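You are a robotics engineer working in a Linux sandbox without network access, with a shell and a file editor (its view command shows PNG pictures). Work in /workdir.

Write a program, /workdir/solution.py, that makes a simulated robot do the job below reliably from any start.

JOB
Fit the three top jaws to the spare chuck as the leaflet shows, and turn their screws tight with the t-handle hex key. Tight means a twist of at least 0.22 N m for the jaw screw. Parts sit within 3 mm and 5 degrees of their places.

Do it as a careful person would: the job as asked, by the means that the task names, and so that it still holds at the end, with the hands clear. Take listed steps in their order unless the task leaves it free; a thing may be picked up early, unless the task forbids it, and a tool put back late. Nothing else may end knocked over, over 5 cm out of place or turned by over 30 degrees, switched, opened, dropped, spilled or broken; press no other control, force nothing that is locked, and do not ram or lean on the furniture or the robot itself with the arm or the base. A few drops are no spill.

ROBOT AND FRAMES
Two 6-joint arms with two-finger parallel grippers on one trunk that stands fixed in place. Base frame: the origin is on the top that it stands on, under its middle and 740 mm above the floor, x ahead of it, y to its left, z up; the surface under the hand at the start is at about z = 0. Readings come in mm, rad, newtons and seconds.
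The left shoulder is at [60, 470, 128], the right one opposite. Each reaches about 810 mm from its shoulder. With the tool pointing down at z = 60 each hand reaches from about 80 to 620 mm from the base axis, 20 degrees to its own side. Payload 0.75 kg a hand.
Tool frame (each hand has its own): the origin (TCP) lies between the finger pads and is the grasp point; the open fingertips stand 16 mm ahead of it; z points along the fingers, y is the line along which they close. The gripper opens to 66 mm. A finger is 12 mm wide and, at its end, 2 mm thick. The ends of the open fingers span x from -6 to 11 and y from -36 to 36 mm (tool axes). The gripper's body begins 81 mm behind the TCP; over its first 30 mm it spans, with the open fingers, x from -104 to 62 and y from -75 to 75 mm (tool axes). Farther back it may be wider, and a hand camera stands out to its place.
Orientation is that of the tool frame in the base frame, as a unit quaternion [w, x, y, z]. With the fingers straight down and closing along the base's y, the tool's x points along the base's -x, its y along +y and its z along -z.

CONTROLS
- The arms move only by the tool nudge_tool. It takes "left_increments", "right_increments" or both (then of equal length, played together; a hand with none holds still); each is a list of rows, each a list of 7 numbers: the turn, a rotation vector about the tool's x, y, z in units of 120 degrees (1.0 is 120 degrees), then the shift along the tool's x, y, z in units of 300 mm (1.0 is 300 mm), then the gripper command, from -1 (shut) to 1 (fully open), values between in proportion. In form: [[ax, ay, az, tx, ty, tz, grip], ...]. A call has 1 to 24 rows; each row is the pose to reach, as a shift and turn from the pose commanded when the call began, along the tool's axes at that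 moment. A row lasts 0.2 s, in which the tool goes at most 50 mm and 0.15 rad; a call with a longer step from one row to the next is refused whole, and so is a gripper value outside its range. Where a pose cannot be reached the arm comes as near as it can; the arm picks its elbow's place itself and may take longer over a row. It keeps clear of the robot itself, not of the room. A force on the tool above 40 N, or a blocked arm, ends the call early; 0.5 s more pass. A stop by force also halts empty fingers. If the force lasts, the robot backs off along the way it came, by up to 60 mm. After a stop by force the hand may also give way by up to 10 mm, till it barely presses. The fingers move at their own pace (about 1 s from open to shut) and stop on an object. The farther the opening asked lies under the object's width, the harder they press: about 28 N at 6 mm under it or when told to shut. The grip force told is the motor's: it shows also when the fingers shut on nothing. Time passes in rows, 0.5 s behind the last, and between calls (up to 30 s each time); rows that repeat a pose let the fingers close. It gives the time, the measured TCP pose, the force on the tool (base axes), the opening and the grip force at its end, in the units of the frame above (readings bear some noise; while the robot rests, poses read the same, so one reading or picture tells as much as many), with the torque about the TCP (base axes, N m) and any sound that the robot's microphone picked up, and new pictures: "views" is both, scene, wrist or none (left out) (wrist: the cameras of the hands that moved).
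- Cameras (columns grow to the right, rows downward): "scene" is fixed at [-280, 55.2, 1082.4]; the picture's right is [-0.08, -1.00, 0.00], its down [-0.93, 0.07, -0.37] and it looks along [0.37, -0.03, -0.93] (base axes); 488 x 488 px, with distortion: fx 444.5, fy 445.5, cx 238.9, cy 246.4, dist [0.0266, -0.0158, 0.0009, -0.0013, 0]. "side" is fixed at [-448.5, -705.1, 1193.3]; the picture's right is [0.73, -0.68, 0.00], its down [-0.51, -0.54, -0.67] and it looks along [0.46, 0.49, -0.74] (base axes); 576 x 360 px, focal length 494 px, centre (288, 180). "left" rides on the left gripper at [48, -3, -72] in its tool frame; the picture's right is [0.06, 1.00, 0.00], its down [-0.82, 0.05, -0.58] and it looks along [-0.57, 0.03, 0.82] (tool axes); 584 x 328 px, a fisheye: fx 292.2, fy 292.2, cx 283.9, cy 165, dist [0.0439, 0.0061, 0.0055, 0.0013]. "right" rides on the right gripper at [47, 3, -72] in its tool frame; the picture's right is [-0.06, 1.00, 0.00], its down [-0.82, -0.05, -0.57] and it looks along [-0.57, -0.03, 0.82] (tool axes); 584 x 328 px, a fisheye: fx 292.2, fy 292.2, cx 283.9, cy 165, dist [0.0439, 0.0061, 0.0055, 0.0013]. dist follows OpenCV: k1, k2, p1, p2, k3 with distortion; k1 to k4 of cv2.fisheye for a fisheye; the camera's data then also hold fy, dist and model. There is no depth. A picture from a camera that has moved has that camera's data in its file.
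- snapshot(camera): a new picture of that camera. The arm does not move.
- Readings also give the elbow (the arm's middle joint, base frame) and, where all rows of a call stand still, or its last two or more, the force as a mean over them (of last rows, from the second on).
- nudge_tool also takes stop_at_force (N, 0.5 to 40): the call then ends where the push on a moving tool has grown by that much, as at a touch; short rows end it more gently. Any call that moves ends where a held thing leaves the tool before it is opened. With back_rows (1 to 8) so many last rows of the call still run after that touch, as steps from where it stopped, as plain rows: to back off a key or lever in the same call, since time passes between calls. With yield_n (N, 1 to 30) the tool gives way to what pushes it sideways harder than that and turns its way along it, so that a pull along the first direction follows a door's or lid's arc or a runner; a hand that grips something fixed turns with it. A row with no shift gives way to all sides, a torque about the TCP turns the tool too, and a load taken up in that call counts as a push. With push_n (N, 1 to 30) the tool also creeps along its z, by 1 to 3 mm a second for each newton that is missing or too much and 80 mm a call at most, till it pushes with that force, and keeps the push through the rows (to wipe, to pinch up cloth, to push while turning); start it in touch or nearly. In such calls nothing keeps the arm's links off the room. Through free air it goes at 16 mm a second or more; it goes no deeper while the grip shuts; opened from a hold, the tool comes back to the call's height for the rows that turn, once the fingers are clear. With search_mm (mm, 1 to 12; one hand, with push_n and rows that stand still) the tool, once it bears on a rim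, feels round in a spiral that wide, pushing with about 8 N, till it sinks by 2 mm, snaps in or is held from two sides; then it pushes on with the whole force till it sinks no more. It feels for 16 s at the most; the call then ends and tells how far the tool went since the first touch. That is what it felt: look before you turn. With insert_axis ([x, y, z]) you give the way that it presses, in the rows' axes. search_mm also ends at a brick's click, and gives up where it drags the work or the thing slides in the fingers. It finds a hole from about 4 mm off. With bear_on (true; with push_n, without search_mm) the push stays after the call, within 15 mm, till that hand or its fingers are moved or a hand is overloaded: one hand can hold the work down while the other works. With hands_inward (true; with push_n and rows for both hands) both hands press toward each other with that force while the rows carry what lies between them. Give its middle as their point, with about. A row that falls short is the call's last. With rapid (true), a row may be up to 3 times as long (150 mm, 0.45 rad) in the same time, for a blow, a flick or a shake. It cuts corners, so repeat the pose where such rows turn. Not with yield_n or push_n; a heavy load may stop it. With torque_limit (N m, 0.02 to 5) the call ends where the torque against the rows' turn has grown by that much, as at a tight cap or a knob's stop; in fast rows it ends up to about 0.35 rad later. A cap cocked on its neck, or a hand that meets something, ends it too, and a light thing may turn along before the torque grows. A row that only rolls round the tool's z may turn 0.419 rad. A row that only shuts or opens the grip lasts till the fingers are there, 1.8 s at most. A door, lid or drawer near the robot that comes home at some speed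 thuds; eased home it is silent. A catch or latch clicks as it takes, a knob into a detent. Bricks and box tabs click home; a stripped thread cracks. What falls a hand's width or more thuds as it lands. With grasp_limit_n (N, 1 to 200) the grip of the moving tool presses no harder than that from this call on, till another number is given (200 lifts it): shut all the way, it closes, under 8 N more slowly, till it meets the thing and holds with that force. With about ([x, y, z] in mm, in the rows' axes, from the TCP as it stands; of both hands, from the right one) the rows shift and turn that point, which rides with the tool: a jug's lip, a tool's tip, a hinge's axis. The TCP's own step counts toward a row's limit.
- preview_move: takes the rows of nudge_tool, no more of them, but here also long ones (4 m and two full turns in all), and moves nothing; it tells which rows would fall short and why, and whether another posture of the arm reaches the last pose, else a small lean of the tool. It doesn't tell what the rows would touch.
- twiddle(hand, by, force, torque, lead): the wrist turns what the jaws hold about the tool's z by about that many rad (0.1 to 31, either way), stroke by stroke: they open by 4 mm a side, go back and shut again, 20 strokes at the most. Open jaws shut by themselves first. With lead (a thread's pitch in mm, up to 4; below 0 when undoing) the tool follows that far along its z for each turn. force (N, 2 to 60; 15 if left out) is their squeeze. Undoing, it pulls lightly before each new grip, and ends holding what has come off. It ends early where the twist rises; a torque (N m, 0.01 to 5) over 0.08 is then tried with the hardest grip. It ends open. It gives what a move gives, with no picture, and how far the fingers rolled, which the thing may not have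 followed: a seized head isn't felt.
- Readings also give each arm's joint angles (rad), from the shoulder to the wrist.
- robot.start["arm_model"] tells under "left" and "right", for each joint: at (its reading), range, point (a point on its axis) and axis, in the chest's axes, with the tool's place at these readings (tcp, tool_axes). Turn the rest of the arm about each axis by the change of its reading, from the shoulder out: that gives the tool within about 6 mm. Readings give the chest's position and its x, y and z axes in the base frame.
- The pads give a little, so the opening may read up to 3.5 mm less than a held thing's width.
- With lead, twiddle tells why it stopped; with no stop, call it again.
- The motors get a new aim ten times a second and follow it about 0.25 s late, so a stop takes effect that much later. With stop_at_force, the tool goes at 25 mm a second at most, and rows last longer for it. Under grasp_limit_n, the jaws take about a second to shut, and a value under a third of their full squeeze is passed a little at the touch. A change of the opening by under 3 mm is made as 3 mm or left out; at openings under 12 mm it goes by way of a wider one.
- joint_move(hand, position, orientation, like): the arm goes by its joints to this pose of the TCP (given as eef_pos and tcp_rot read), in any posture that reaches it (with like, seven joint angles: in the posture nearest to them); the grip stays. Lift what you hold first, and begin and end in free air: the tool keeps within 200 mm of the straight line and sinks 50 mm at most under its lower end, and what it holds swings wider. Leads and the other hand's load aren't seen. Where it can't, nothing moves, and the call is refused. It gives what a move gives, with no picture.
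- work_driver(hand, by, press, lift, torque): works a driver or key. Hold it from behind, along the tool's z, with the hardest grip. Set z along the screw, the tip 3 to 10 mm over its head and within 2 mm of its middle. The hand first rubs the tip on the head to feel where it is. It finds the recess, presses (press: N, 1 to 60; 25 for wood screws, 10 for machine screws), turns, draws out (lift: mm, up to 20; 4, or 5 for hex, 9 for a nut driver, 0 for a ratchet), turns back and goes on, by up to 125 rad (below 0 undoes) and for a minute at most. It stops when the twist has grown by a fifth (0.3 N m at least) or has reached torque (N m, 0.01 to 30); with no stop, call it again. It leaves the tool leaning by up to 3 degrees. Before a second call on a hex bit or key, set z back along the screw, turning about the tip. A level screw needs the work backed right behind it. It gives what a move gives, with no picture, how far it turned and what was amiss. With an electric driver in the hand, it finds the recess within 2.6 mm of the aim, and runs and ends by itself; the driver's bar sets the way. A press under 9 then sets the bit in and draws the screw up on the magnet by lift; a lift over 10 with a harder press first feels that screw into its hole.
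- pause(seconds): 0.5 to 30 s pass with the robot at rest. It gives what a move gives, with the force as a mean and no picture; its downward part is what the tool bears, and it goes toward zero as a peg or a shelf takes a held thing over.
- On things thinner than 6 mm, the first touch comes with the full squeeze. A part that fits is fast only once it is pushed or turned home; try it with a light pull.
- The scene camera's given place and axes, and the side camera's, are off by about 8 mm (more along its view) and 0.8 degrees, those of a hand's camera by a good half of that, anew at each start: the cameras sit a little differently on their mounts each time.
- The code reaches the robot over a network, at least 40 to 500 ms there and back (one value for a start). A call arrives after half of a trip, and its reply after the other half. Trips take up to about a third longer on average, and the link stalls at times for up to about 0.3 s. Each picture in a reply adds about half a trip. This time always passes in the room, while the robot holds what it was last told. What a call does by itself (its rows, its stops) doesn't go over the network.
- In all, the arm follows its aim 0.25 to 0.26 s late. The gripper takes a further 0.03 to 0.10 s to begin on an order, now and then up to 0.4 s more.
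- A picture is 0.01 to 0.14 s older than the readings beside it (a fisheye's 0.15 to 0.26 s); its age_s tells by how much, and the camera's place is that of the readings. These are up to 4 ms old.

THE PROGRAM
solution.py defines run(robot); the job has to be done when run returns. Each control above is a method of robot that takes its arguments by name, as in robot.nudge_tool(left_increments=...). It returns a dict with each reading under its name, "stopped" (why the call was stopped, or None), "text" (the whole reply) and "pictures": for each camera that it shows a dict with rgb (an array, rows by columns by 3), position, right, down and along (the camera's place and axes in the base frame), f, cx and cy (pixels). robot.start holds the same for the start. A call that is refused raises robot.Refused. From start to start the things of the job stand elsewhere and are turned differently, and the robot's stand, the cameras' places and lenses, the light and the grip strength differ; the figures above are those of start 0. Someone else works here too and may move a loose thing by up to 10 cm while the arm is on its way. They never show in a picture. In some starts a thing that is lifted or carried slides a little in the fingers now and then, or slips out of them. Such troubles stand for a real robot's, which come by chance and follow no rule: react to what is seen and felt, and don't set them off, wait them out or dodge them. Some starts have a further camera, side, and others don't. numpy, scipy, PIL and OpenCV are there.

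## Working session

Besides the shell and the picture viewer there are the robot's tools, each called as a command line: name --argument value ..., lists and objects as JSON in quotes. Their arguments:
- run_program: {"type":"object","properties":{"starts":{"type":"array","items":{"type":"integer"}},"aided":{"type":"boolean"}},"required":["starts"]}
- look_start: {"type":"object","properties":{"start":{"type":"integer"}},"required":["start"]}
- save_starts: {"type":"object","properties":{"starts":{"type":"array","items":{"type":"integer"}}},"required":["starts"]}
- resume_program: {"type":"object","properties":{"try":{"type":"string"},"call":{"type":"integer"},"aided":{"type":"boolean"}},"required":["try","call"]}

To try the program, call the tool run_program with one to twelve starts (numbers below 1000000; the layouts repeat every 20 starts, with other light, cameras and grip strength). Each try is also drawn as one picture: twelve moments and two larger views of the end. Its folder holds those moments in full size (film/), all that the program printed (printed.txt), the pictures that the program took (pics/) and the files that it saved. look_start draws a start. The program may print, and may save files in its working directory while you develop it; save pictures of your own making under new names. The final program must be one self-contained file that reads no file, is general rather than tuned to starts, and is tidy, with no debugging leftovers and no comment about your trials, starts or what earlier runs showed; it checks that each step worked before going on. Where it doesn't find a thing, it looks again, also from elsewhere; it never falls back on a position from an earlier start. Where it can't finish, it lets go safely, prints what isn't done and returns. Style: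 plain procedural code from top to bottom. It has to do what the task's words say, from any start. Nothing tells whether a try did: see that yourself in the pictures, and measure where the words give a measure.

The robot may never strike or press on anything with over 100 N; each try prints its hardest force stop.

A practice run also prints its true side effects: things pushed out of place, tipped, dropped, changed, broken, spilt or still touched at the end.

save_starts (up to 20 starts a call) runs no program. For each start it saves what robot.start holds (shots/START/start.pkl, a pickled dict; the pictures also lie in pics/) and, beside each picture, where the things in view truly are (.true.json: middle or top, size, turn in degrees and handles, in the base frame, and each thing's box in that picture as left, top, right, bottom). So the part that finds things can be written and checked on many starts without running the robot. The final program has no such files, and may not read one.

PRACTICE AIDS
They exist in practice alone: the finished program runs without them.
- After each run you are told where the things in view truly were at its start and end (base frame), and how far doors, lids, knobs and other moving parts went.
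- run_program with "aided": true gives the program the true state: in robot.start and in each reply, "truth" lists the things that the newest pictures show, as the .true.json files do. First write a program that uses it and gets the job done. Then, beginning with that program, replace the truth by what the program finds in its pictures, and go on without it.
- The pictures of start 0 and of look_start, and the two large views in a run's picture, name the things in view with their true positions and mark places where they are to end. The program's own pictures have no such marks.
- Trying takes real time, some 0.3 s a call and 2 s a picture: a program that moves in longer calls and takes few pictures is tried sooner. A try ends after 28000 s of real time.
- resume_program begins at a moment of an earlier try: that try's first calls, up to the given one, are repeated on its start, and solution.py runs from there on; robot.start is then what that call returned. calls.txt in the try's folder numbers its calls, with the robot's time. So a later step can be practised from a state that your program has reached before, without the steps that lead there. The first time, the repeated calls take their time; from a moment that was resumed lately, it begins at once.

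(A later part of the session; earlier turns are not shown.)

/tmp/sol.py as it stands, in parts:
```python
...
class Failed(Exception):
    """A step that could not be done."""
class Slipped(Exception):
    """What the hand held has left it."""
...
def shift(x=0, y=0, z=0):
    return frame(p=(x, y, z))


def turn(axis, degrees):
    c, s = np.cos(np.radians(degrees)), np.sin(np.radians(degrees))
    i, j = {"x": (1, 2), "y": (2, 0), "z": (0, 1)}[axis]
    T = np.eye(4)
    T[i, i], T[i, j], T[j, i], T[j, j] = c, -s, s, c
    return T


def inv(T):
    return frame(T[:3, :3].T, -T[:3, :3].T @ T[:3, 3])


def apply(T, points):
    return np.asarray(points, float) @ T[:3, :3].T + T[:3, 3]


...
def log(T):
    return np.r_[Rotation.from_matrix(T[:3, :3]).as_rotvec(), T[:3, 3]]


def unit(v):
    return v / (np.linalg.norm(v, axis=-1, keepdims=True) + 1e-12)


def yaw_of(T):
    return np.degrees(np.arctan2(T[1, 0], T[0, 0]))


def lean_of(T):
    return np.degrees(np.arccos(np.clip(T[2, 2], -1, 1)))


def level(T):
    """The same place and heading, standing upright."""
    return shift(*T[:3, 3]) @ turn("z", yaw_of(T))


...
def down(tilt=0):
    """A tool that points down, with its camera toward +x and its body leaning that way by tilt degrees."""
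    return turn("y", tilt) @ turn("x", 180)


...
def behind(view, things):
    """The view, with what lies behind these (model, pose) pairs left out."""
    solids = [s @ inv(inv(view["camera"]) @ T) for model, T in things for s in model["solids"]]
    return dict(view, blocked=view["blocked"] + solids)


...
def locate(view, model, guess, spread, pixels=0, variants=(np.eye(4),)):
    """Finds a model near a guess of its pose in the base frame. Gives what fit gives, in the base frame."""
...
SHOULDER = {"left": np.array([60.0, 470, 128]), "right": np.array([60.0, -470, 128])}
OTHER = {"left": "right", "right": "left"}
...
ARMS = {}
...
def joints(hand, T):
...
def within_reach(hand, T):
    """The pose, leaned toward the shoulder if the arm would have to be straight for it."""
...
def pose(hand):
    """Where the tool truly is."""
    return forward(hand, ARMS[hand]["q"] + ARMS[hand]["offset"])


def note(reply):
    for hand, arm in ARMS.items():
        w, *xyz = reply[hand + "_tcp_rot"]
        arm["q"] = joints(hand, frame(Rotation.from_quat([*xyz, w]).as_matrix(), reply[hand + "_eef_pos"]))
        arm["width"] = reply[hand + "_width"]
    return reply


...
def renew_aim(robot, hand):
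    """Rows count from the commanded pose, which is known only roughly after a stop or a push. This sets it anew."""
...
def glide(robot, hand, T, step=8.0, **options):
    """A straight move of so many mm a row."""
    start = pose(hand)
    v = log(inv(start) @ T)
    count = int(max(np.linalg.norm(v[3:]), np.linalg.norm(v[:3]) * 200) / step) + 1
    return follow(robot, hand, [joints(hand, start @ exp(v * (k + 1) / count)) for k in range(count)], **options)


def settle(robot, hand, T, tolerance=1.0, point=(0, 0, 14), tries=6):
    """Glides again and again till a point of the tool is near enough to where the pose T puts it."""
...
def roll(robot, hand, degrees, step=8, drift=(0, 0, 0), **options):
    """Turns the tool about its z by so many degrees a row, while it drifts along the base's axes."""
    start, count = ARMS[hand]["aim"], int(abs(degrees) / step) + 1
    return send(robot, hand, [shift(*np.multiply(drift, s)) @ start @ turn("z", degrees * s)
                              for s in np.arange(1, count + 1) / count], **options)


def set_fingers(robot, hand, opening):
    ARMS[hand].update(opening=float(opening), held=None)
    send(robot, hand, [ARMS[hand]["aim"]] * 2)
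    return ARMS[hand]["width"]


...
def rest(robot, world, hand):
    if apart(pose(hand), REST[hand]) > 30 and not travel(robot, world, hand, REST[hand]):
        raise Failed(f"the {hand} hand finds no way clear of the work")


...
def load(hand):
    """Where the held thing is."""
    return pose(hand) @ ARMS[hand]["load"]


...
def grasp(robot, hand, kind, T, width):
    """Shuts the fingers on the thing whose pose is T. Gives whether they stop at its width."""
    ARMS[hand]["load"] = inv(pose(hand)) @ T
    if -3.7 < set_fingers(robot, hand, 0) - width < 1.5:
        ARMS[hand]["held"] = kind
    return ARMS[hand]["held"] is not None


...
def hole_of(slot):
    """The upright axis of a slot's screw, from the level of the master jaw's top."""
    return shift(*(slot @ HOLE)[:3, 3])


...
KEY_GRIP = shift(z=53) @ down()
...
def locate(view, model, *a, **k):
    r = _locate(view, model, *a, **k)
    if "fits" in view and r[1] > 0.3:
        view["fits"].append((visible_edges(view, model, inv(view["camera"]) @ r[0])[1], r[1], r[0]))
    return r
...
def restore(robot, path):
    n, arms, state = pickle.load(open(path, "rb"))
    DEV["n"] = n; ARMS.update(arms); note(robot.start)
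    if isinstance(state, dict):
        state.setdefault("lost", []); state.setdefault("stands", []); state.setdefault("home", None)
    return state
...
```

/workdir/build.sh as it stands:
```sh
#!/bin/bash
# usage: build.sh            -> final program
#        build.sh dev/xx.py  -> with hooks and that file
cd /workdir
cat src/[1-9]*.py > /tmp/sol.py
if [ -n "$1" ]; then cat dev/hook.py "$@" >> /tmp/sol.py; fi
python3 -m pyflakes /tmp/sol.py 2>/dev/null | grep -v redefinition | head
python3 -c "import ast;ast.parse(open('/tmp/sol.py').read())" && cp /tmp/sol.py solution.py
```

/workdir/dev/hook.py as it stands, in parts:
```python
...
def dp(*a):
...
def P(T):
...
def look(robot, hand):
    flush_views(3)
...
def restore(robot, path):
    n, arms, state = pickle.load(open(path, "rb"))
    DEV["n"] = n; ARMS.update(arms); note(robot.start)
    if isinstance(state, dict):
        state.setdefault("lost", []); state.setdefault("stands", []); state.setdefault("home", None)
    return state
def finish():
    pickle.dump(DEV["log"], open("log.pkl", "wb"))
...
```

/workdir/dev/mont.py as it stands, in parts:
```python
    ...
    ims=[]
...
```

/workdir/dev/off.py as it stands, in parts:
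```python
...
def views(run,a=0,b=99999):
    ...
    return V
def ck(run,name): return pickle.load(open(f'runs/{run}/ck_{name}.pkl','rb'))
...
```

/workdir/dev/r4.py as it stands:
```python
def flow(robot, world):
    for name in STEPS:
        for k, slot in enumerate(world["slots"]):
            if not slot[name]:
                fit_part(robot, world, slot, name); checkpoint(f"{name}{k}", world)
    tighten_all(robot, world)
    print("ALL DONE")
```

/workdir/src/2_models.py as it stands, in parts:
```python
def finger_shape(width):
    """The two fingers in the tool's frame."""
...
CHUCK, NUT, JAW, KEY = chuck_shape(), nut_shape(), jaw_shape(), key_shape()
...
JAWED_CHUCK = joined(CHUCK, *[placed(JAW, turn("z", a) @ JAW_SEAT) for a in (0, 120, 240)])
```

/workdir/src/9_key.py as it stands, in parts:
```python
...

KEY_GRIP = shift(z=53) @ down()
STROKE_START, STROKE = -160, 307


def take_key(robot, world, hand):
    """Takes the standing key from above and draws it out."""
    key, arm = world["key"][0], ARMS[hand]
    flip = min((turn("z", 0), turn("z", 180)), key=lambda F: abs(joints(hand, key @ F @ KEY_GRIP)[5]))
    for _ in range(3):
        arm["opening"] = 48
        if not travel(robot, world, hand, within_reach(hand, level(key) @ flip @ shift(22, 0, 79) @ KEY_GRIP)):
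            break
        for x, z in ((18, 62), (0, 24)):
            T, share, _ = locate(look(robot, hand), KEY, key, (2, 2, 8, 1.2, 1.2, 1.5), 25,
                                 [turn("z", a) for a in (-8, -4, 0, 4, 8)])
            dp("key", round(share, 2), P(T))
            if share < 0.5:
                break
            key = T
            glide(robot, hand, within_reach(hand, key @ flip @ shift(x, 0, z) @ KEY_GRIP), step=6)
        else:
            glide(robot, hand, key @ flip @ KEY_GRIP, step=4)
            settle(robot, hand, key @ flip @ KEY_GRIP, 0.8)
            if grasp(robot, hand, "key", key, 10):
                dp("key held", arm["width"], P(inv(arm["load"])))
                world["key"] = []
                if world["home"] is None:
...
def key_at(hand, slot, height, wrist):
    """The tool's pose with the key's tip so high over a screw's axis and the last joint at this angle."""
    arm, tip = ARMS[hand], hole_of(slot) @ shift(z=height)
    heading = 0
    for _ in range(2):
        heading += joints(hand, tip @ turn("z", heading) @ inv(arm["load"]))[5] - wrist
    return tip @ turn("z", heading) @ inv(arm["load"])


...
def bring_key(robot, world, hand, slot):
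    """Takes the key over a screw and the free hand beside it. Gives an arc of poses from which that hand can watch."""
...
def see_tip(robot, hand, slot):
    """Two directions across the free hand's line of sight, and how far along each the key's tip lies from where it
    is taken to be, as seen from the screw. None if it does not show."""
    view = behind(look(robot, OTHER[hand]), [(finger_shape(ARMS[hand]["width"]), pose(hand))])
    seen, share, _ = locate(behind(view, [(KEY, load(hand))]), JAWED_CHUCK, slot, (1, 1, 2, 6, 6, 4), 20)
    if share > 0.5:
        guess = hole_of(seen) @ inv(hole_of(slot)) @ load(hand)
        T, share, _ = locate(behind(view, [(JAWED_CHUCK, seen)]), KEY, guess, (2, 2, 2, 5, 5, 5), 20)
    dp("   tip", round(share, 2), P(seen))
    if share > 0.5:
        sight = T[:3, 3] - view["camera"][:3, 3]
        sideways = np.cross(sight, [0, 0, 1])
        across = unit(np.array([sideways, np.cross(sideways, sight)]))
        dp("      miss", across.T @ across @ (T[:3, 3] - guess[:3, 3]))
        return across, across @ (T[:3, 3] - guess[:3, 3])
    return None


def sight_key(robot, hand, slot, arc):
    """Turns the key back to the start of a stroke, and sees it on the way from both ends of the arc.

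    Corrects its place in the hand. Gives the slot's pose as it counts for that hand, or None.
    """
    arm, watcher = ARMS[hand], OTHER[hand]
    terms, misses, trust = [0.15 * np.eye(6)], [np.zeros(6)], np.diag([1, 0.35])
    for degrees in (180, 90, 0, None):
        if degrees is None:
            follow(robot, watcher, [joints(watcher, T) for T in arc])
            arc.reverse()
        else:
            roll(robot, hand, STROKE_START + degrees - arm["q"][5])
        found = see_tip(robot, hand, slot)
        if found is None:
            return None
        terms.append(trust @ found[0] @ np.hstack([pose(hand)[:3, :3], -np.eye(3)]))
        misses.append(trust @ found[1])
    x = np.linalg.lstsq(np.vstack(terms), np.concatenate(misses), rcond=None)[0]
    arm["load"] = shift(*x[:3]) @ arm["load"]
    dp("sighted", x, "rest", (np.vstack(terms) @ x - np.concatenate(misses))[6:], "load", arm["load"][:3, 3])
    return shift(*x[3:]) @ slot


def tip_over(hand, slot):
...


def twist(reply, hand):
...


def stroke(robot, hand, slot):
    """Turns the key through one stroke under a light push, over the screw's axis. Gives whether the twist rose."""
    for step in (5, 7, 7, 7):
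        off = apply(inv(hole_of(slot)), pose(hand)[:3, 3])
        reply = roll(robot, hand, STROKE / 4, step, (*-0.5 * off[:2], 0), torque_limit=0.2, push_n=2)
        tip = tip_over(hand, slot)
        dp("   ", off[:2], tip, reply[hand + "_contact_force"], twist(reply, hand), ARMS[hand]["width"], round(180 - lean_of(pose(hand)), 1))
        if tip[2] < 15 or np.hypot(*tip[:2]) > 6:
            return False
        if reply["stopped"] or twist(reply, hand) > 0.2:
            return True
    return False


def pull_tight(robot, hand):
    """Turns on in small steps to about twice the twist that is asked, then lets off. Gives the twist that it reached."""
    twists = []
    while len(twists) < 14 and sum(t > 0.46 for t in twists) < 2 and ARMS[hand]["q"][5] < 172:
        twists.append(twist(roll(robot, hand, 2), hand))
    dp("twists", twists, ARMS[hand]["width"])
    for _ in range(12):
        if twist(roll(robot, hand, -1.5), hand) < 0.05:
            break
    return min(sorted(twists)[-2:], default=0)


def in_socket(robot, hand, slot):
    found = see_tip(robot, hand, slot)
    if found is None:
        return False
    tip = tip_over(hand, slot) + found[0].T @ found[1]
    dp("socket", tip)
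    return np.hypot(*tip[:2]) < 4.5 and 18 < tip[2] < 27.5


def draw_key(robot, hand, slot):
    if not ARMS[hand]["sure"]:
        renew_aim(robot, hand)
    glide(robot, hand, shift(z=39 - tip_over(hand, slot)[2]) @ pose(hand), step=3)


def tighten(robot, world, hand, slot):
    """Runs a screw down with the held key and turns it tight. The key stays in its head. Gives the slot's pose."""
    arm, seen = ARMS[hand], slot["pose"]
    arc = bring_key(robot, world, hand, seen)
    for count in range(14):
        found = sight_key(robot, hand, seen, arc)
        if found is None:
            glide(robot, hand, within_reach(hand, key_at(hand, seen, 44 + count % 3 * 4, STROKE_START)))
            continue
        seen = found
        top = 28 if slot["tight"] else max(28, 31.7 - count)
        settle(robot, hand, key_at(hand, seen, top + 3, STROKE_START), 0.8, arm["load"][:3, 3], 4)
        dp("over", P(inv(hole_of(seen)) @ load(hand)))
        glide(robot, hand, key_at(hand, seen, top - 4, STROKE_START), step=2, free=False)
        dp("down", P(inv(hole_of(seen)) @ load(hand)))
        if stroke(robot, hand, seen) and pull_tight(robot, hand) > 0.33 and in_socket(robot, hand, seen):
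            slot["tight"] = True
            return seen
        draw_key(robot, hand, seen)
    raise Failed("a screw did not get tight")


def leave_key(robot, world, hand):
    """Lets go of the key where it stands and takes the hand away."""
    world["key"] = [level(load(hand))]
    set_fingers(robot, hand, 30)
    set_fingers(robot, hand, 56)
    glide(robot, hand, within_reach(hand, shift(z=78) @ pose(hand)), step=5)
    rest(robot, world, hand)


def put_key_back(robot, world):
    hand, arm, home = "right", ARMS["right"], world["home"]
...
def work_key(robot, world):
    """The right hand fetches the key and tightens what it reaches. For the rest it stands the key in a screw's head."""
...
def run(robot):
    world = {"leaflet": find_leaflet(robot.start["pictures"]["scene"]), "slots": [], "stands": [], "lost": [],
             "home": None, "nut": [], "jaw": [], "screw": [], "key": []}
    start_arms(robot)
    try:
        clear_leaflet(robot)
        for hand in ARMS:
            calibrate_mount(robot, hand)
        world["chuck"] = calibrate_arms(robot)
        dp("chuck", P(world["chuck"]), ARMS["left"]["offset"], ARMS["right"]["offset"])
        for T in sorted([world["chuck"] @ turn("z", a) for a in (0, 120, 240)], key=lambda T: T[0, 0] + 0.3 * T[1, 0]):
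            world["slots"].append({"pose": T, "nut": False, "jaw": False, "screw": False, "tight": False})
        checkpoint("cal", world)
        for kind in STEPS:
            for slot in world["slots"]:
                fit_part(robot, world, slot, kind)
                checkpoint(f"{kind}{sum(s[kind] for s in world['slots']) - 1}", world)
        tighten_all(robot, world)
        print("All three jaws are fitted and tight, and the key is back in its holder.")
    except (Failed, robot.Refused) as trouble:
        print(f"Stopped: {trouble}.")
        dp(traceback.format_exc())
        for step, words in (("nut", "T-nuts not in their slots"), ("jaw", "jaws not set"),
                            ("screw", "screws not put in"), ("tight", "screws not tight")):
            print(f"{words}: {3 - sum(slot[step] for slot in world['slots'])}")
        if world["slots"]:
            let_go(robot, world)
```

View /workdir/v/a.png

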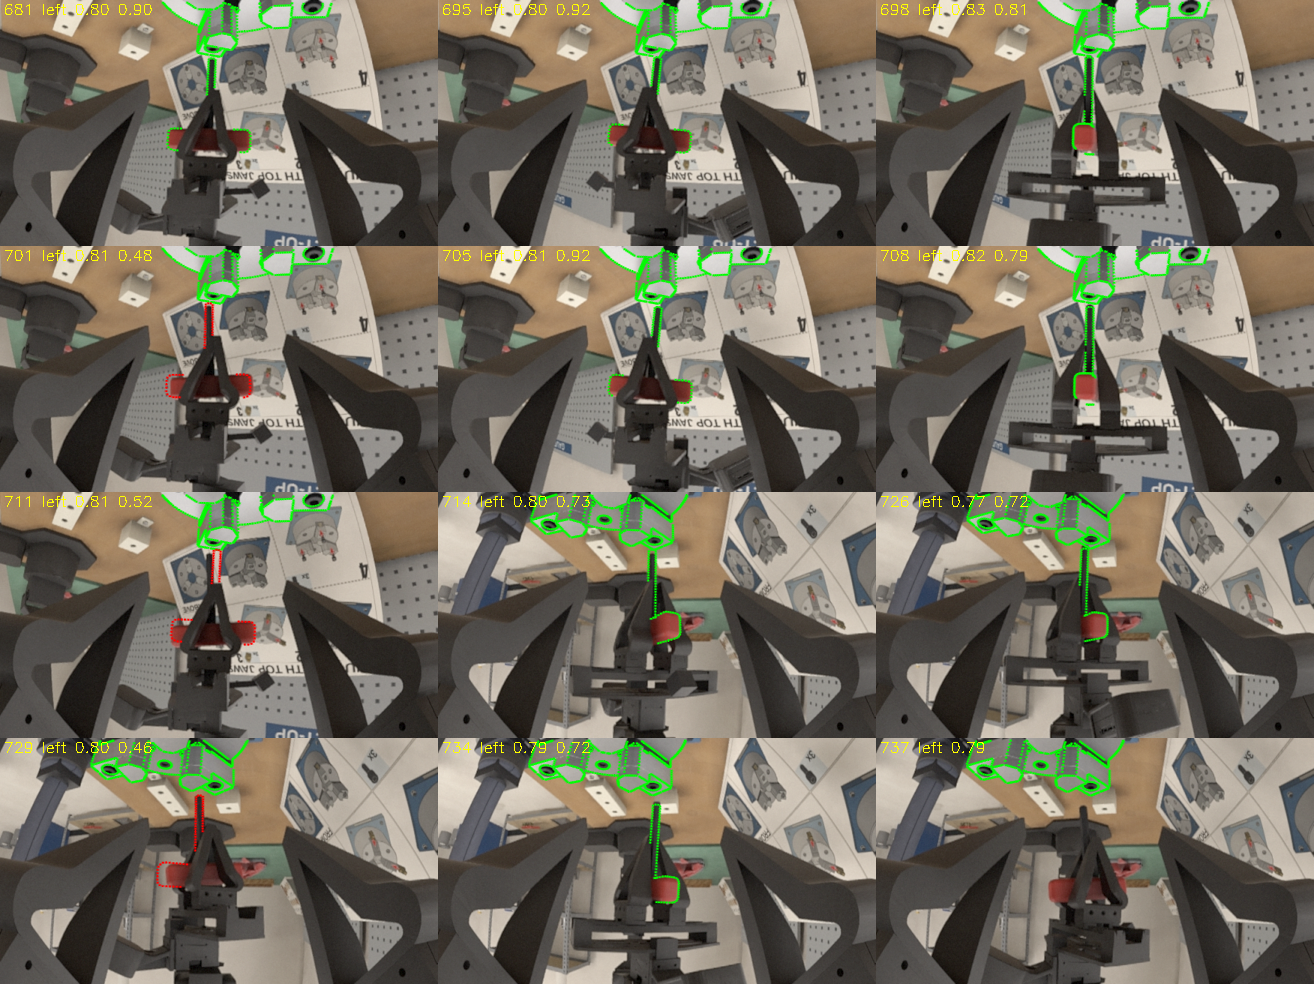

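```bash
cd /workdir; cat > dev/keystat.py <<'E'
import re,sys,glob,numpy as np
rows=[]
for d in sys.argv[1:]:
    L=open(d+'/dev.txt').read().split('\n'); cur=None; n=0; per=[]; loads=[]
    for l in L:
        m=re.search(r'sighted .* load \[(.*)\]',l)
        if m: load=[float(x) for x in m.group(1).split()]; loads.append(load)
        m=re.search(r'over \(([-\d.]+),([-\d.]+),([-\d.]+)',l)
        if m: cur={'run':d[5:],'over':[float(x) for x in m.groups()],'load':load,'st':[]}; rows.append(cur); n+=1
        m=re.search(r'\] down \(([-\d.]+),([-\d.]+),([-\d.]+)',l)
        if m: cur['down']=[float(x) for x in m.groups()]
        m=re.search(r'\]     \[.*?\] \[(.*?)\] \[(.*?)\]',l)
        if m: cur['st'].append([float(x) for x in m.group(1).split()]+[float(m.group(2).split(',')[2])])
        if 'checkpoint tight' in l: per.append(n); n=0
    if loads:
        A=np.array(loads); print(d[5:],per,n or '', 'x %.1f..%.1f z %.1f..%.1f'%(A[:,0].min(),A[:,0].max(),A[:,2].min(),A[:,2].max()))
rows=[r for r in rows if r['st'] and abs(r['load'][0])<3.5]
off=np.array([np.hypot(*r['down'][:2]) for r in rows]); drop=np.array([r['st'][-1][2]<26.5 for r in rows])
for a,b in ((0,.7),(.7,1.2),(1.2,1.7),(1.7,2.2),(2.2,2.8),(2.8,3.5),(3.5,9)):
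    k=(off>=a)&(off<b); print(a,b,k.sum(),round(drop[k].mean(),2) if k.any() else '')
D=np.array([np.subtract(r['down'],r['over']) for r in rows]); print('drift mean',D.mean(0).round(2),'sd',D.std(0).round(2))
E
python3 dev/keystat.py runs/036_* runs/038_* runs/039_*
```

```text
036_start14 [6, 5, 7, 1]  x -1.7..0.9 z 50.2..54.1
036_start49 [5, 4, 5, 2]  x -1.5..0.7 z 48.6..55.3
036_start56 [4, 4, 4, 1]  x -1.5..2.2 z 52.7..54.3
036_start64 [6, 5, 5, 1]  x -1.1..3.1 z 47.5..53.4
036_start67 [6, 4, 5, 1]  x -1.7..0.8 z 45.9..53.9
036_start68 [5, 4, 5, 4]  x -2.5..0.3 z 46.7..53.9
036_start72 [4, 8, 6, 1]  x -0.4..2.9 z 44.8..53.3
036_start77 [4, 4, 4, 1]  x -1.6..-0.4 z 53.1..54.3
036_start79 [5, 4, 4, 1]  x -4.1..0.6 z 52.3..54.5
038_start62 [4, 4, 7, 2]  x -1.7..4.3 z 45.0..55.2
039_start53 [4, 5, 7, 1]  x -1.3..1.8 z 45.9..54.0
039_start55 [4, 5, 4, 1]  x -1.2..0.5 z 50.3..53.8
039_start80 [6, 4, 6, 3]  x -2.2..-0.1 z 52.1..53.7
039_start81 [4, 4, 5, 1]  x -1.5..1.0 z 47.3..54.4
039_start82 [8, 5, 4, 1]  x -0.7..1.7 z 52.5..54.3
039_start83 [7, 4, 4, 1]  x -2.2..0.6 z 51.3..53.9
039_start84 [5, 4, 4, 1]  x -1.7..1.0 z 52.0..53.6
039_start85 [5, 4, 5, 1]  x -2.5..1.9 z 45.8..53.9
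039_start86 [] 4 x -2.1..-0.0 z 51.3..54.0
039_start87 [9] 6 x -12.1..-1.5 z 41.8..53.7
039_start88 [4, 4, 4, 2]  x -1.8..1.6 z 46.0..54.2
039_start89 [4, 4, 4, 1]  x -1.1..0.3 z 46.8..54.4
0 0.7 132 0.91
0.7 1.2 99 0.86
1.2 1.7 47 0.66
1.7 2.2 21 0.52
2.2 2.8 15 0.73
2.8 3.5 5 0.2
3.5 9 2 0.0
drift mean [ 0.13  0.13 -4.61] sd [0.74 1.05 1.84]
```

```bash
cd /workdir; cat dev/off.py dev/load.py; grep -h "socket" runs/036_*/dev.txt runs/039_*/dev.txt | sed 's/.*socket//' | tr -d '[]' | awk '{printf "%s ", $3} END {print ""}'; cat >> dev/keystat.py <<'E'
import collections
print('quarter of drop',collections.Counter(next((k for k,s in enumerate(r['st']) if s[2]<min(26.5,r['down'][2]-1) or s[2]<25.5),9) for r in rows))
E
python3 dev/keystat.py runs/036_* runs/038_* runs/039_* | tail -1
```

```text
import pickle,sys,json,glob,time,numpy as np
exec(''.join(open(f).read() for f in sorted(glob.glob('src/[1-9]*.py'))))
np.set_printoptions(precision=2,suppress=True,linewidth=200)
sys.path.insert(0,'dev')
from mont import mont
from load import load_views
def views(run,a=0,b=99999):
    V=[v for v in load_views(run) if a<=v['n']<=b]
    for v in V: v['smooth']=cv2.GaussianBlur(v['rgb'].astype(np.float32),(0,0),.6)
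    return V
def ck(run,name): return pickle.load(open(f'runs/{run}/ck_{name}.pkl','rb'))
def truth(run):
    s=int(run.split('start')[1])%20; out={}
    for f in glob.glob(f'shots/{s}/pics/*.true.json'):
        for t in json.load(open(f))['things']: out[t['name'],tuple(t['centre'])]=t
    return list(out.values())
def P(T): return f"({T[0,3]:.1f},{T[1,3]:.1f},{T[2,3]:.1f} yaw {yaw_of(T):.1f} lean {lean_of(T):.1f})"
def draw(v,items,s=2,g=.7,crop=None):
    im=cv2.resize((255*(v['rgb'][:,:,::-1]/255.)**g).astype(np.uint8),None,fx=s,fy=s,interpolation=cv2.INTER_CUBIC)
    for k,(m,T) in enumerate(items):
        for p in visible_edges(v,m,inv(v['camera'])@T)[1]: cv2.circle(im,tuple(int(x) for x in np.round(((p+.5)*s-.5)*16)),int(16*max(.7,s*.28)),[(0,255,0),(0,0,255),(255,0,255),(255,255,0)][k%4],-1,cv2.LINE_AA,4)
    if crop is not None:
        u,w=np.array(crop[:2])*s; r=int(crop[2]*s); im=np.pad(im,((r,r),(r,r),(0,0)))[int(w):int(w)+2*r,int(u):int(u)+2*r]
    return np.ascontiguousarray(im)
def rect(v,T,ax,rng,s=6,g=.6):
    u,w=np.meshgrid(np.arange(rng[0],rng[1],1/s),np.arange(rng[3],rng[2],-1/s))
    uv=project(v,apply(inv(v['camera'])@T,np.stack(np.broadcast_arrays(*ax(u,w)),-1)))
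    im=cv2.remap(v['rgb'][:,:,::-1].copy(),uv.astype(np.float32),None,cv2.INTER_CUBIC)
    im=(255*(im/255.)**g).astype(np.uint8)
    for x in range(-200,200,5):
        X=int((x-rng[0])*s); Y=int((rng[3]-x)*s); l=12 if x%10==0 else 6
        cv2.line(im,(X,0),(X,l),(255,0,0),1); cv2.line(im,(0,Y),(l,Y),(255,0,0),1)
        if x%10==0: cv2.putText(im,str(x),(X-8,25),0,.4,(255,0,0),1); cv2.putText(im,str(x),(14,Y+4),0,.4,(255,0,0),1)
    return im
def joint(fn,d,free,items,reaches=(4,3,3,2,2,2,1.5),sig=2.0):
    """items: [view, T in camera frame]"""
    d=dict(d); d0=dict(d)
    for reach in reaches:
        m=fn(d); dm=[]
        for k in free:
            e=dict(d); e[k]+=1e-3; dm.append((fn(e)['edges'][:,:3]-m['edges'][:,:3])/1e-3)
        n=len(free); A=np.eye(n)/sig**2; b=np.array([(d0[k]-d[k])/sig**2 for k in free]); keep=[];res=[]
        for v,T in items:
            i,uv,nr=visible_edges(v,m,T)
            if len(i)<12: keep.append(None); continue
            off,cl=find_steps(v,uv,nr,reach); w=cl*np.where(crowded(uv,nr),.2,1)/(1+(off/(.35*reach))**2)**2
            Q=m['edges'][i,:3]
            J=np.column_stack([((project(v,apply(T@exp(x),Q))-uv)*nr).sum(1)/1e-4 for x in np.eye(6)*1e-4])
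            K=np.column_stack([((project(v,apply(T,Q+x[i]*1e-3))-uv)*nr).sum(1)/1e-3 for x in dm])
            Hp=J.T@(w[:,None]*J)+np.diag([100,100,100,.003,.003,.003]); Hpk=J.T@(w[:,None]*K); g=J.T@(w*off)
            Hi=np.linalg.inv(Hp)
            A+=K.T@(w[:,None]*K)-Hpk.T@Hi@Hpk; b+=K.T@(w*off)-Hpk.T@Hi@g
            keep.append((Hi,Hpk,g)); res.append(np.mean(np.minimum(2*cl,1)*(np.abs(off)<.7)))
        x=np.linalg.solve(A,b)
        for k,val in zip(free,x): d[k]+=val
        for it,kp in zip(items,keep):
            if kp: it[1]=it[1]@exp(kp[0]@(kp[2]-kp[1]@x))
    s=np.sqrt(np.diag(np.linalg.inv(A)))*.4
    print(' '.join(f'{k}={d[k]:.2f}({e:.2f})' for k,e in zip(free,s))); print('shares',np.round(res,2))
    return d
import pickle,glob
def load_views(run):
    f=open(glob.glob(f'runs/{run}')[0]+'/views.pkl','rb'); V=[]
    while True:
        try: v=pickle.load(f)
        except EOFError: return V
        V+= v if isinstance(v,list) else [v]
23.7 21.9 25.8 25.6 25.6 23.1 23. 22. 21.7 21.6 22.9 25.1 24.4 21.1 23.6 22. 23.8 21. 25.6 22.8 21.7 21.8 22.6 25.3 23. 23.5 26.8 24.9 20.9 22.2 22.3 25.6 22.2 21.8 21.6 24.1 22.5 21.4 23.7 26.5 21.8 22.6 22.3 25. 21.5 22. 25.6 25.2 23.7 22.4 22.4 24.6 24.7 24.4 22.2 24.8 26. 22.1 21.7 21.5 24.7 21.9 22.2 26. 22. 21.6 24.9 25.5 23.8 22.2 21.5 22.1 22.6 22. 22.4 21.8 24.1 
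quarter of drop Counter({0: 184, 9: 63, 1: 31, 2: 23, 3: 20})
```

```bash
cd /workdir; cat > dev/t2.py <<'E'
exec(open('dev/off.py').read())
run,a,b,k=sys.argv[1],int(sys.argv[2]),int(sys.argv[3]),int(sys.argv[4])
n,arms,world=ck(run,'screw2'); ARMS.update(arms)
LOG={e[0]:e[3] for e in pickle.load(open(f'runs/{run}/log.pkl','rb'))}
slot=world['slots'][k]['pose']
for v in views(run,a,b):
    hand=OTHER[v['hand']]; note(LOG[v['n']-1])
    ARMS[hand]['load']=inv(KEY_GRIP)
    view=behind(v,[(finger_shape(ARMS[hand]['width']),pose(hand))])
    seen,share,_=locate(behind(view,[(KEY,load(hand))]),JAWED_CHUCK,slot,(1,1,2,6,6,4),20)
    move=hole_of(seen)@inv(hole_of(slot)); guess=move@load(hand)
    t=time.time()
    T,sh,_=locate(behind(view,[(JAWED_CHUCK,seen)]),KEY,guess,(2,8,2,10,5,5),20,[shift(z=91)@turn('y',a)@shift(z=-91) for a in range(-12,13,2)])
    L=inv(move@pose(hand))@T
    print(v['n'],round(ARMS[hand]['q'][5]),ARMS[hand]['width'],round(share,2),round(sh,2),'tip',L[:3,3].round(1),'handle',apply(L,(0,0,91)).round(1),round(time.time()-t,2))
E
python3 dev/t2.py 039_start86 626 760 2; python3 dev/t2.py 039_start87 735 936 2 | awk 'NR%4==1 || NR%4==3'
```

```text
626 21 9.4 0.78 0.82 tip [-3.5  0.7 54.3] handle [ -2.8   0.7 -36.7] 0.11
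629 -70 9.4 0.8 0.79 tip [-2.3 -2.1 54.1] handle [ -0.6  -2.5 -36.9] 0.11
632 -160 9.4 0.81 0.77 tip [-2.7 -0.6 53.8] handle [  1.    0.2 -37.1] 0.1
635 -160 9.4 0.85 0.82 tip [-2.7  1.1 54.7] handle [ -0.5   0.9 -36.3] 0.1
649 20 9.2 0.82 0.92 tip [ 0.8 -2.7 54. ] handle [ -0.8  -2.2 -37. ] 0.1
652 -70 9.2 0.83 0.87 tip [-2.6 -0.3 53.5] handle [ -2.4  -0.7 -37.5] 0.11
655 -160 9.2 0.84 0.87 tip [-0.7  1.7 53.7] handle [ -0.6   1.8 -37.3] 0.1
658 -160 9.2 0.77 0.8 tip [-0.2 -1.1 52.9] handle [  0.8  -0.4 -38. ] 0.1
672 20 9.0 0.79 0.8 tip [-3.5  1.6 52.1] handle [ -3.4   1.7 -38.9] 0.1
675 -70 9.0 0.79 0.78 tip [-2.5 -0.7 52.3] handle [ -1.3  -1.6 -38.7] 0.1
678 -160 9.0 0.79 0.76 tip [-1.7 -1.3 52. ] handle [  1.4  -1.  -38.9] 0.1
681 -160 9.0 0.8 0.9 tip [-2.5  2.9 53.8] handle [ -0.4   2.7 -37.1] 0.1
695 20 8.8 0.8 0.92 tip [-5.8 -2.7 52.7] handle [ -0.2  -3.2 -38.1] 0.11
698 -70 8.8 0.83 0.85 tip [-10.3   0.7  51.9] handle [ -2.8  -1.2 -38.7] 0.11
701 -160 8.8 0.82 0.9 tip [-7.2  2.3 52.2] handle [  0.4   2.1 -38.5] 0.1
705 20 8.8 0.81 0.92 tip [-6.1 -2.7 52.5] handle [ -0.5  -2.8 -38.3] 0.1
708 -70 8.8 0.82 0.87 tip [-12.7   0.1  52.7] handle [ -1.8  -1.2 -37.7] 0.11
711 -160 8.8 0.8 0.9 tip [-6.8  2.5 51.8] handle [  0.7   1.5 -38.9] 0.1
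714 -160 8.8 0.8 0.74 tip [-6.5 -0.3 50.7] handle [  2.4  -1.2 -39.9] 0.11
726 20 8.6 0.77 0.85 tip [-9.3  3.2 48.8] handle [ -0.8   1.  -41.8] 0.1
729 -70 8.6 0.8 0.68 tip [-12.4  -0.2  49.6] handle [  0.2  -0.7 -40.5] 0.1
734 19 8.6 0.79 0.71 tip [-5.4  0.5 47.2] handle [ -1.8   1.  -43.7] 0.11
737 -70 8.6 0.79 0.54 tip [-13.2  -1.2  49.7] handle [ -0.2  -1.7 -40.3] 0.1
742 20 8.6 0.79 0.83 tip [-8.7  2.  49. ] handle [ -0.8   0.  -41.7] 0.1
745 -70 8.6 0.79 0.75 tip [-12.3  -0.7  49.5] handle [  0.1  -2.3 -40.7] 0.1
750 20 8.6 0.78 0.73 tip [-9.9  2.8 48.2] handle [ -2.9   1.5 -42.5] 0.1
753 -70 8.6 0.79 0.63 tip [-10.7   2.2  49.6] handle [  0.7   0.7 -40.7] 0.1
758 19 8.6 0.8 0.73 tip [-10.    2.8  48.2] handle [ -2.2   1.2 -42.5] 0.1
735 20 9.2 0.81 0.84 tip [-0.3 -1.3 54.4] handle [ -0.1  -1.2 -36.6] 0.11
741 -160 9.2 0.79 0.9 tip [ 2.5  0.6 53.6] handle [  2.4   1.  -37.4] 0.1
755 20 9.0 0.81 0.82 tip [-0.7  0.9 53.5] handle [ -0.8   0.9 -37.5] 0.1
761 -160 9.0 0.82 0.87 tip [-1.9 -1.7 53.6] handle [ -1.2  -1.3 -37.4] 0.1
778 20 8.9 0.81 0.8 tip [-7.2 -0.1 52.9] handle [ -4.   -0.5 -38. ] 0.1
784 -160 8.9 0.82 0.86 tip [ 1.7 -0.4 53. ] handle [  3.2   0.1 -38. ] 0.1
800 20 8.8 0.81 0.86 tip [-5.7  1.1 51.9] handle [ -0.4   0.9 -38.9] 0.1
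806 -160 8.8 0.83 0.84 tip [-6.  -1.  52.8] handle [ -0.2  -0.3 -38. ] 0.1
823 20 8.7 0.82 0.77 tip [-11.1   1.9  48.6] handle [ -4.4  -0.1 -42.2] 0.1
829 -160 7.3 0.82 0.83 tip [-4.2  0.1 44. ] handle [  1.7   0.6 -46.8] 0.11
844 21 7.3 0.86 0.86 tip [-5.4 -1.9 44.1] handle [  0.3  -3.2 -46.7] 0.1
850 -161 7.3 0.86 0.84 tip [-7.3 -1.1 43.8] handle [ -0.9   0.4 -47. ] 0.09
864 20 7.3 0.83 0.85 tip [-9.7 -0.3 43.5] handle [ -3.1  -0.3 -47.3] 0.1
870 -160 7.3 0.83 0.88 tip [-9.8  0.5 44.2] handle [ -3.1   1.  -46.5] 0.1
877 20 7.3 0.85 0.73 tip [-5.3 -2.2 43.8] handle [  0.1  -3.3 -47. ] 0.1
883 -160 7.3 0.86 0.86 tip [-8.5  1.1 43.9] handle [ -1.6   1.2 -46.8] 0.1
896 20 7.3 0.83 0.88 tip [-6.4 -0.5 44.2] handle [  0.   -0.9 -46.6] 0.1
904 19 7.2 0.83 0.84 tip [-7.2 -0.4 42.6] handle [ -3.1  -0.6 -48.3] 0.1
910 -160 7.2 0.83 0.83 tip [-5.   0.6 43.5] handle [  1.    1.2 -47.3] 0.1
927 20 7.3 0.79 0.86 tip [-5.3 -1.6 44.2] handle [ -1.4  -3.7 -46.7] 0.1
933 -160 7.3 0.79 0.88 tip [-6.2 -1.  43.5] handle [ -1.3  -0.  -47.4] 0.1
```

```bash
cd /workdir; cat > dev/t3.py <<'E'
exec(open('dev/off.py').read())
import re
R=[]
for d in sys.argv[1:]:
    LOG={e[0]:e for e in pickle.load(open(d+'/log.pkl','rb'))}
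    L=open(d+'/dev.txt').read().split('\n')
    for a,b in zip(L,L[1:]):
        m=re.match(r'\[(\d+) .*\] down \(([-\d.]+),([-\d.]+),([-\d.]+)',b); o=re.search(r'over \(([-\d.]+),([-\d.]+),([-\d.]+)',a)
        if m and o:
            n=int(m.group(1)); hand=[k for k in LOG[n][2] if 'incr' in k][0].split('_')[0]
            q0,q1=(np.degrees(LOG[k][3][hand+'_joint angles'])[[0,1,3,4,5,6]] for k in (n-1,n))
            dv=np.array([float(x) for x in m.groups()[1:]])-[float(x) for x in o.groups()]
            out=unit(np.array(LOG[n][3][hand+'_eef_pos'])[:2]-SHOULDER[hand][:2])
            R.append([dv[:2]@out,dv[:2]@[-out[1],out[0]],dv[2],*(q1-q0)[:5]])
R=np.array(R)
for lo,hi in ((-9,-6),(-6,-4.5),(-4.5,-3.5),(-3.5,-2.5),(-2.5,2)):
    k=(R[:,2]>=lo)&(R[:,2]<hi); print(lo,hi,k.sum(),'out,side,dz,dq',R[k].mean(0).round(2),'sd',R[k].std(0).round(2)[:2])
E
python3 dev/t3.py runs/039_*; grep -h "\] key 0" runs/039_*/dev.txt | awk '$4+0>0' | grep -E ",(9[0-9]|10[0-9])\.[0-9] yaw" | sed 's/.*lean//' | tr -d ')' | tr '\n' ' '; echo; grep -h sighted runs/039_*/dev.txt runs/036_*/dev.txt | sed 's/.*sighted \[//; s/\].*//' | awk '{a=sqrt($4*$4+$5*$5); h[int(a)]++} END {for (k in h) print k, h[k]}'
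```

```text
-9 -6 44 out,side,dz,dq [ 0.03  0.05 -6.87  0.01  0.15  1.08 -0.02 -1.28] sd [0.58 0.6 ]
-6 -4.5 41 out,side,dz,dq [ 0.41  0.05 -5.18 -0.02  0.07  0.92 -0.03 -1.16] sd [0.67 0.61]
-4.5 -3.5 30 out,side,dz,dq [ 0.81  0.12 -4.06  0.01  0.03  0.76 -0.02 -1.03] sd [0.83 0.67]
-3.5 -2.5 32 out,side,dz,dq [ 1.19 -0.   -3.07  0.01 -0.06  0.73  0.02 -1.03] sd [1.27 0.6 ]
-2.5 2 25 out,side,dz,dq [ 1.49 -0.16 -1.91  0.03 -0.1   0.53 -0.07 -0.9 ] sd [1.19 0.68]
 0.2  0.1  2.4  2.5  0.2  0.5  0.8  0.4  0.0  0.1  0.4  0.4  1.1  0.8  1.1  1.1  3.2  3.2  0.2  0.2  0.4  0.3  0.3  0.4  0.1  0.3  0.5  0.4  1.2  1.2  1.4  1.2  1.0  0.8  0.6  0.6  0.7  0.8  0.7  0.8 
0 300
1 55
2 1
8 1
```

```bash
cd /workdir; cp -r src src_039; python3 - <<'E'
s=open('src/9_key.py').read()
def rep(a,b):
    global s
    assert s.count(a)==1,(s.count(a),a)
    s=s.replace(a,b)
rep('''KEY_GRIP = shift(z=53) @ down()
STROKE_START, STROKE = -160, 307
''','''KEY_GRIP = shift(z=53) @ down()
STROKE_START, STROKE = -160, 307
HEAD_LOOSE, HEAD_TIGHT = 31.7, 27.8
''')
rep('''    """The tool's pose with the key's tip so high over a screw's axis and the last joint at this angle."""
    arm, tip = ARMS[hand], hole_of(slot) @ shift(z=height)
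    heading = 0
    for _ in range(2):
        heading += joints(hand, tip @ turn("z", heading) @ inv(arm["load"]))[5] - wrist
    return tip @ turn("z", heading) @ inv(arm["load"])
''','''    """The upright tool's pose with the key's tip so high over a screw's axis and the last joint at this angle."""
    tip, tool = hole_of(slot) @ shift(z=height), down() @ shift(*-ARMS[hand]["load"][:3, 3])
    heading = 0
    for _ in range(2):
        heading += joints(hand, tip @ turn("z", heading) @ tool)[5] - wrist
    return tip @ turn("z", heading) @ tool
''')
rep('''        T, share, _ = locate(behind(view, [(JAWED_CHUCK, seen)]), KEY, guess, (2, 2, 2, 5, 5, 5), 20)
''','''        T, share, _ = locate(behind(view, [(JAWED_CHUCK, seen)]), KEY, guess, (2, 8, 2, 10, 5, 5), 20,
                             [shift(z=91) @ turn("y", a) @ shift(z=-91) for a in range(-12, 13, 2)])
''')
rep('''    Corrects its place in the hand. Gives the slot's pose as it counts for that hand, or None.
    """
    arm, watcher = ARMS[hand], OTHER[hand]
    terms, misses, trust = [0.15 * np.eye(6)], [np.zeros(6)], np.diag([1, 0.35])
''','''    Corrects its place in the hand, where it may have swung about its handle. Gives the slot's pose as it counts
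    for that hand, or None.
    """
    arm, watcher = ARMS[hand], OTHER[hand]
    terms, misses, trust = [np.diag([0.12, 0.15, 0.08, 0.15, 0.15, 0.25])], [np.zeros(6)], np.diag([1, 0.35])
''')
rep('''    arm["load"] = shift(*x[:3]) @ arm["load"]
''','''    if np.linalg.norm(x[3:]) > 6:
        return None
    tip = arm["load"][:3, 3] + x[:3]
    arm["load"] = shift(*tip) @ turn("y", np.degrees(tip[0] / 91)) @ turn("z", yaw_of(arm["load"])) @ down()
''')
a=s.index('def stroke('); b=s.index('def pull_tight')
s=s[:a]+'''def stroke(robot, hand, slot, top):
    """Turns the key through one stroke under a light push, on a screw whose head is so high.

    Gives whether the key sank into the head and whether the twist rose.
    """
    sunk = False
    for quarter, step in enumerate((5, 7, 7, 7)):
        centred = pose(hand) if sunk else pose(hand) @ turn("z", STROKE / 4) @ ARMS[hand]["load"]
        off = apply(inv(hole_of(slot)), centred[:3, 3])
        reply = roll(robot, hand, STROKE / 4, step, (*-0.5 * off[:2], 0), torque_limit=0.2, push_n=2)
        tip = tip_over(hand, slot)
        dp("   ", off[:2], tip, reply[hand + "_contact_force"], twist(reply, hand), ARMS[hand]["width"], round(180 - lean_of(pose(hand)), 1))
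        sunk = 15 < tip[2] < top - 2 and np.hypot(*tip[:2]) < 6
        if not sunk and (quarter > 0 or tip[2] < top - 2):
            break
        if reply["stopped"] or twist(reply, hand) > 0.2:
            return sunk, True
    return sunk, False


'''+s[b:]
a=s.index('def in_socket('); b=s.index('def draw_key')
s=s[:a]+'''def tip_in_socket(robot, hand, slot, under):
    """The height of the key's tip if it is seen in the screw's head and under that height, else None."""
    found = see_tip(robot, hand, slot)
    if found is None:
        return None
    tip = tip_over(hand, slot) + found[0].T @ found[1]
    dp("socket", tip)
    return tip[2] if np.hypot(*tip[:2]) < 4.5 and 18 < tip[2] < under else None


def reseat_key(robot, hand, slot):
    """If the key sits askew or high in the fingers and stands in the screw's head, takes a new hold of it there."""
    arm = ARMS[hand]
    if abs(arm["load"][0, 3]) < 2.5 and arm["load"][2, 3] > 48:
        return
    height = tip_in_socket(robot, hand, slot, HEAD_TIGHT - 2)
    if height is not None:
        key = hole_of(slot) @ shift(z=height) @ turn("z", yaw_of(load(hand)))
        tool = hole_of(slot) @ shift(z=height) @ turn("z", yaw_of(pose(hand))) @ KEY_GRIP
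        set_fingers(robot, hand, 26)
        renew_aim(robot, hand)
        settle(robot, hand, tool, 0.8)
        if not grasp(robot, hand, "key", key, 10):
            set_fingers(robot, hand, 56)
            raise Slipped(hand)
        dp("reseated", arm["width"], P(inv(arm["load"])))


'''+s[b:]
a=s.index('def tighten('); b=s.index('def leave_key')
s=s[:a]+'''def tighten(robot, world, hand, slot):
    """Runs a screw down with the held key and turns it tight. The key stays in its head. Gives the slot's pose."""
    arm, seen = ARMS[hand], slot["pose"]
    arc = bring_key(robot, world, hand, seen)
    for count in range(20):
        found = sight_key(robot, hand, seen, arc)
        if found is None:
            glide(robot, hand, within_reach(hand, key_at(hand, seen, 44 + count % 3 * 4, STROKE_START)))
            continue
        seen, top = found, slot["head"]
        if hand == "right" and abs(arm["load"][0, 3]) > 5:
            put_key_back(robot, world)
            take_key(robot, world, hand)
            arc = bring_key(robot, world, hand, seen)
            continue
        settle(robot, hand, key_at(hand, seen, top + 3, STROKE_START), 0.8, arm["load"][:3, 3], 4)
        dp("over", P(inv(hole_of(seen)) @ load(hand)))
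        glide(robot, hand, key_at(hand, seen, top - 1.5, STROKE_START), step=1.5, free=False)
        dp("down", P(inv(hole_of(seen)) @ load(hand)), top)
        sunk, resists = stroke(robot, hand, seen, top)
        tight = resists and pull_tight(robot, hand) > 0.33 and tip_in_socket(robot, hand, seen, HEAD_TIGHT - 0.3)
        if sunk or tight:
            slot["head"] = HEAD_TIGHT if tight else max(HEAD_TIGHT, top - 1.2)
            reseat_key(robot, hand, seen)
        if tight:
            slot["tight"] = True
            return seen
        draw_key(robot, hand, seen)
    raise Failed("a screw did not get tight")


'''+s[b:]
rep('''    """Lets go of the key where it stands and takes the hand away."""
    world["key"] = [level(load(hand))]
    set_fingers(robot, hand, 30)
    set_fingers(robot, hand, 56)
    glide(robot, hand, within_reach(hand, shift(z=78) @ pose(hand)), step=5)
    rest(robot, world, hand)
''','''    """Lets go of the key where it stands, sees that it stays there and takes the hand away."""
    key = level(load(hand))
    set_fingers(robot, hand, 30)
    set_fingers(robot, hand, 56)
    glide(robot, hand, within_reach(hand, shift(z=78) @ pose(hand)), step=5)
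    glide(robot, hand, within_reach(hand, pose(hand) @ shift(20)))
    key = see_key(robot, hand, key, 4)
    if key is None:
        raise Slipped(hand)
    world["key"] = [key]
    rest(robot, world, hand)
''')
rep('''def take_key(robot, world, hand):''','''def see_key(robot, hand, key, mm):
    """The pose of the standing key, whose tip is known to about so many mm. None if it does not show there."""
    T, share, _ = locate(look(robot, hand), KEY, key, (2, 2, 8, mm, mm, mm), 25, [turn("z", a) for a in range(-8, 9, 4)])
    dp("key", round(share, 2), P(T))
    return T if share > 0.5 else None


def take_key(robot, world, hand):''')
rep('''            T, share, _ = locate(look(robot, hand), KEY, key, (2, 2, 8, 1.2, 1.2, 1.5), 25,
                                 [turn("z", a) for a in (-8, -4, 0, 4, 8)])
            dp("key", round(share, 2), P(T))
            if share < 0.5:
                break
''','''            T = see_key(robot, hand, key, 1.3)
            if T is None:
                break
''')
rep('''            world["slots"].append({"pose": T, "nut": False, "jaw": False, "screw": False, "tight": False})''',
'''            world["slots"].append({"pose": T, "nut": False, "jaw": False, "screw": False, "tight": False,
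                                   "head": HEAD_LOOSE})''')
open('src/9_key.py','w').write(s)
h=open('dev/hook.py').read()
h=h.replace('''state.setdefault("home", None)
''','''state.setdefault("home", None)
        for s in state["slots"]: s.setdefault("head", HEAD_LOOSE)
''')
open('dev/hook.py','w').write(h)
E
grep -n "def leave_key" -A14 src/9_key.py; sed -n 685,696p runs/039_start86/calls.txt | cut -c1-120; sed -n 816,822p runs/039_start87/calls.txt | cut -c1-120
```

```text
232:def leave_key(robot, world, hand):
233-    """Lets go of the key where it stands, sees that it stays there and takes the hand away."""
234-    key = level(load(hand))
235-    set_fingers(robot, hand, 30)
236-    set_fingers(robot, hand, 56)
237-    glide(robot, hand, within_reach(hand, shift(z=78) @ pose(hand)), step=5)
238-    glide(robot, hand, within_reach(hand, pose(hand) @ shift(20)))
239-    key = see_key(robot, hand, key, 4)
240-    if key is None:
241-        raise Slipped(hand)
242-    world["key"] = [key]
243-    rest(robot, world, hand)
244-
245-
246-def put_key_back(robot, world):
685 888.2 s nudge_tool
686 889.8 s nudge_tool
687 893.7 s nudge_tool
688 896.6 s nudge_tool
689 899.5 s nudge_tool
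690 902.4 s nudge_tool
691 903.3 s joint_move
692 905.0 s nudge_tool
693 909.0 s nudge_tool
694 910.2 s pause
695 910.4 s snapshot
696 913.7 s nudge_tool
816 1011.6 s nudge_tool
817 1014.4 s nudge_tool
818 1017.2 s nudge_tool
819 1018.0 s joint_move
820 1019.9 s nudge_tool
821 1023.9 s nudge_tool
822 1025.0 s pause
```

```bash
cd /workdir; python3 - <<'E'
s=open('src/9_key.py').read()
def rep(a,b):
    global s
    assert s.count(a)==1,(s.count(a),a)
    s=s.replace(a,b)
rep('''    key = see_key(robot, hand, key, 4)
    if key is None:
        raise Slipped(hand)
''','''    if see_key(robot, hand, key, 3) is None:
        raise Slipped(hand)
''')
rep('def reseat_key(robot, hand, slot):','def reseat_key(robot, world, hand, slot):')
rep('reseat_key(robot, hand, seen)','reseat_key(robot, world, hand, seen)')
rep('''            set_fingers(robot, hand, 56)
            raise Slipped(hand)
        dp("reseated"''','''            leave_key(robot, world, hand)
            raise Slipped(hand)
        dp("reseated"''')
open('src/9_key.py','w').write(s)
E
cat > dev/r7.py <<'E'
_take = take_key
def take_key(robot, world, hand):
    if ARMS[hand]["held"] != "key": _take(robot, world, hand)
def main(robot):
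    run, home = {902: ("039_start86", (184.2,-249.9,9.6,90.5)), 1017: ("039_start87", (179.2,-250,8.6,90))}[int(robot.start["time"])]
    world = restore(robot, f"/workdir/runs/{run}/ck_screw2.pkl")
    world["key"] = []; world["home"] = shift(*home[:3]) @ turn("z", home[3])
    ARMS["right"].update(held="key", opening=0.0, load=shift(z=53) @ turn("z", 180) @ down())
    ARMS["left"].update(opening=66.0)
    for hand in ARMS: renew_aim(robot, hand)
    draw_key(robot, "right", world["slots"][2]["pose"])
    world["slots"][2]["head"] = 29.3
    work_key(robot, world); print("DONE")
E
./build.sh dev/r4.py dev/r7.py
```

```text
(no output)
```

resume_program --try "039_start86" --call 690

```text
start 86: the program ran to its end; ended at 1893 s after 616 calls; force stops 0; side effects: none; picture: runs/040_start86/film.png
truly, at the start (base frame, mm): t-nut middle [101.0, 152.0, 9.0], turned -14.0 degrees; top jaw middle [221.0, 207.0, 20.0], turned 5.0 degrees; t-nut middle [6.0, 123.0, 9.0], turned 33.0 degrees; top jaw middle [104.0, 213.0, 20.0], turned -3.0 degrees; t-nut middle [31.0, 288.0, 9.0], turned 29.0 degrees; top jaw middle [150.0, 297.0, 20.0], turned 31.0 degrees; jaw screw middle [50.0, -195.0, 21.0], turned -90.0 degrees; jaw screw middle [50.0, -240.0, 21.0], turned -90.0 degrees; jaw screw middle [50.0, -285.0, 21.0], turned -90.0 degrees; leaflet middle [393.0, -113.0, 133.0], turned -91.0 degrees; t-handle hex key middle [180.0, -250.0, 57.0], turned -90.0 degrees
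truly, at the end (base frame, mm): t-nut middle [194.0, 60.0, 72.0], turned -122.0 degrees; top jaw middle [107.0, 0.0, 98.0], turned 179.0 degrees; t-nut middle [195.0, -59.0, 72.0], turned 119.0 degrees; top jaw middle [186.0, 47.0, 98.0], turned 59.0 degrees; t-nut middle [91.0, 0.0, 73.0], turned 178.0 degrees; top jaw middle [187.0, -46.0, 98.0], turned -61.0 degrees; jaw screw middle [91.0, 0.0, 91.0], turned -97.0 degrees; jaw screw middle [194.0, 60.0, 91.0], turned -17.0 degrees; jaw screw middle [195.0, -59.0, 91.0], turned 13.0 degrees; t-handle hex key middle [179.0, -250.0, 57.0], turned -90.0 degrees; leaflet middle [393.0, -113.0, 133.0], turned -91.0 degrees
DONE
calls 1217 time 1893 cpu 27
```

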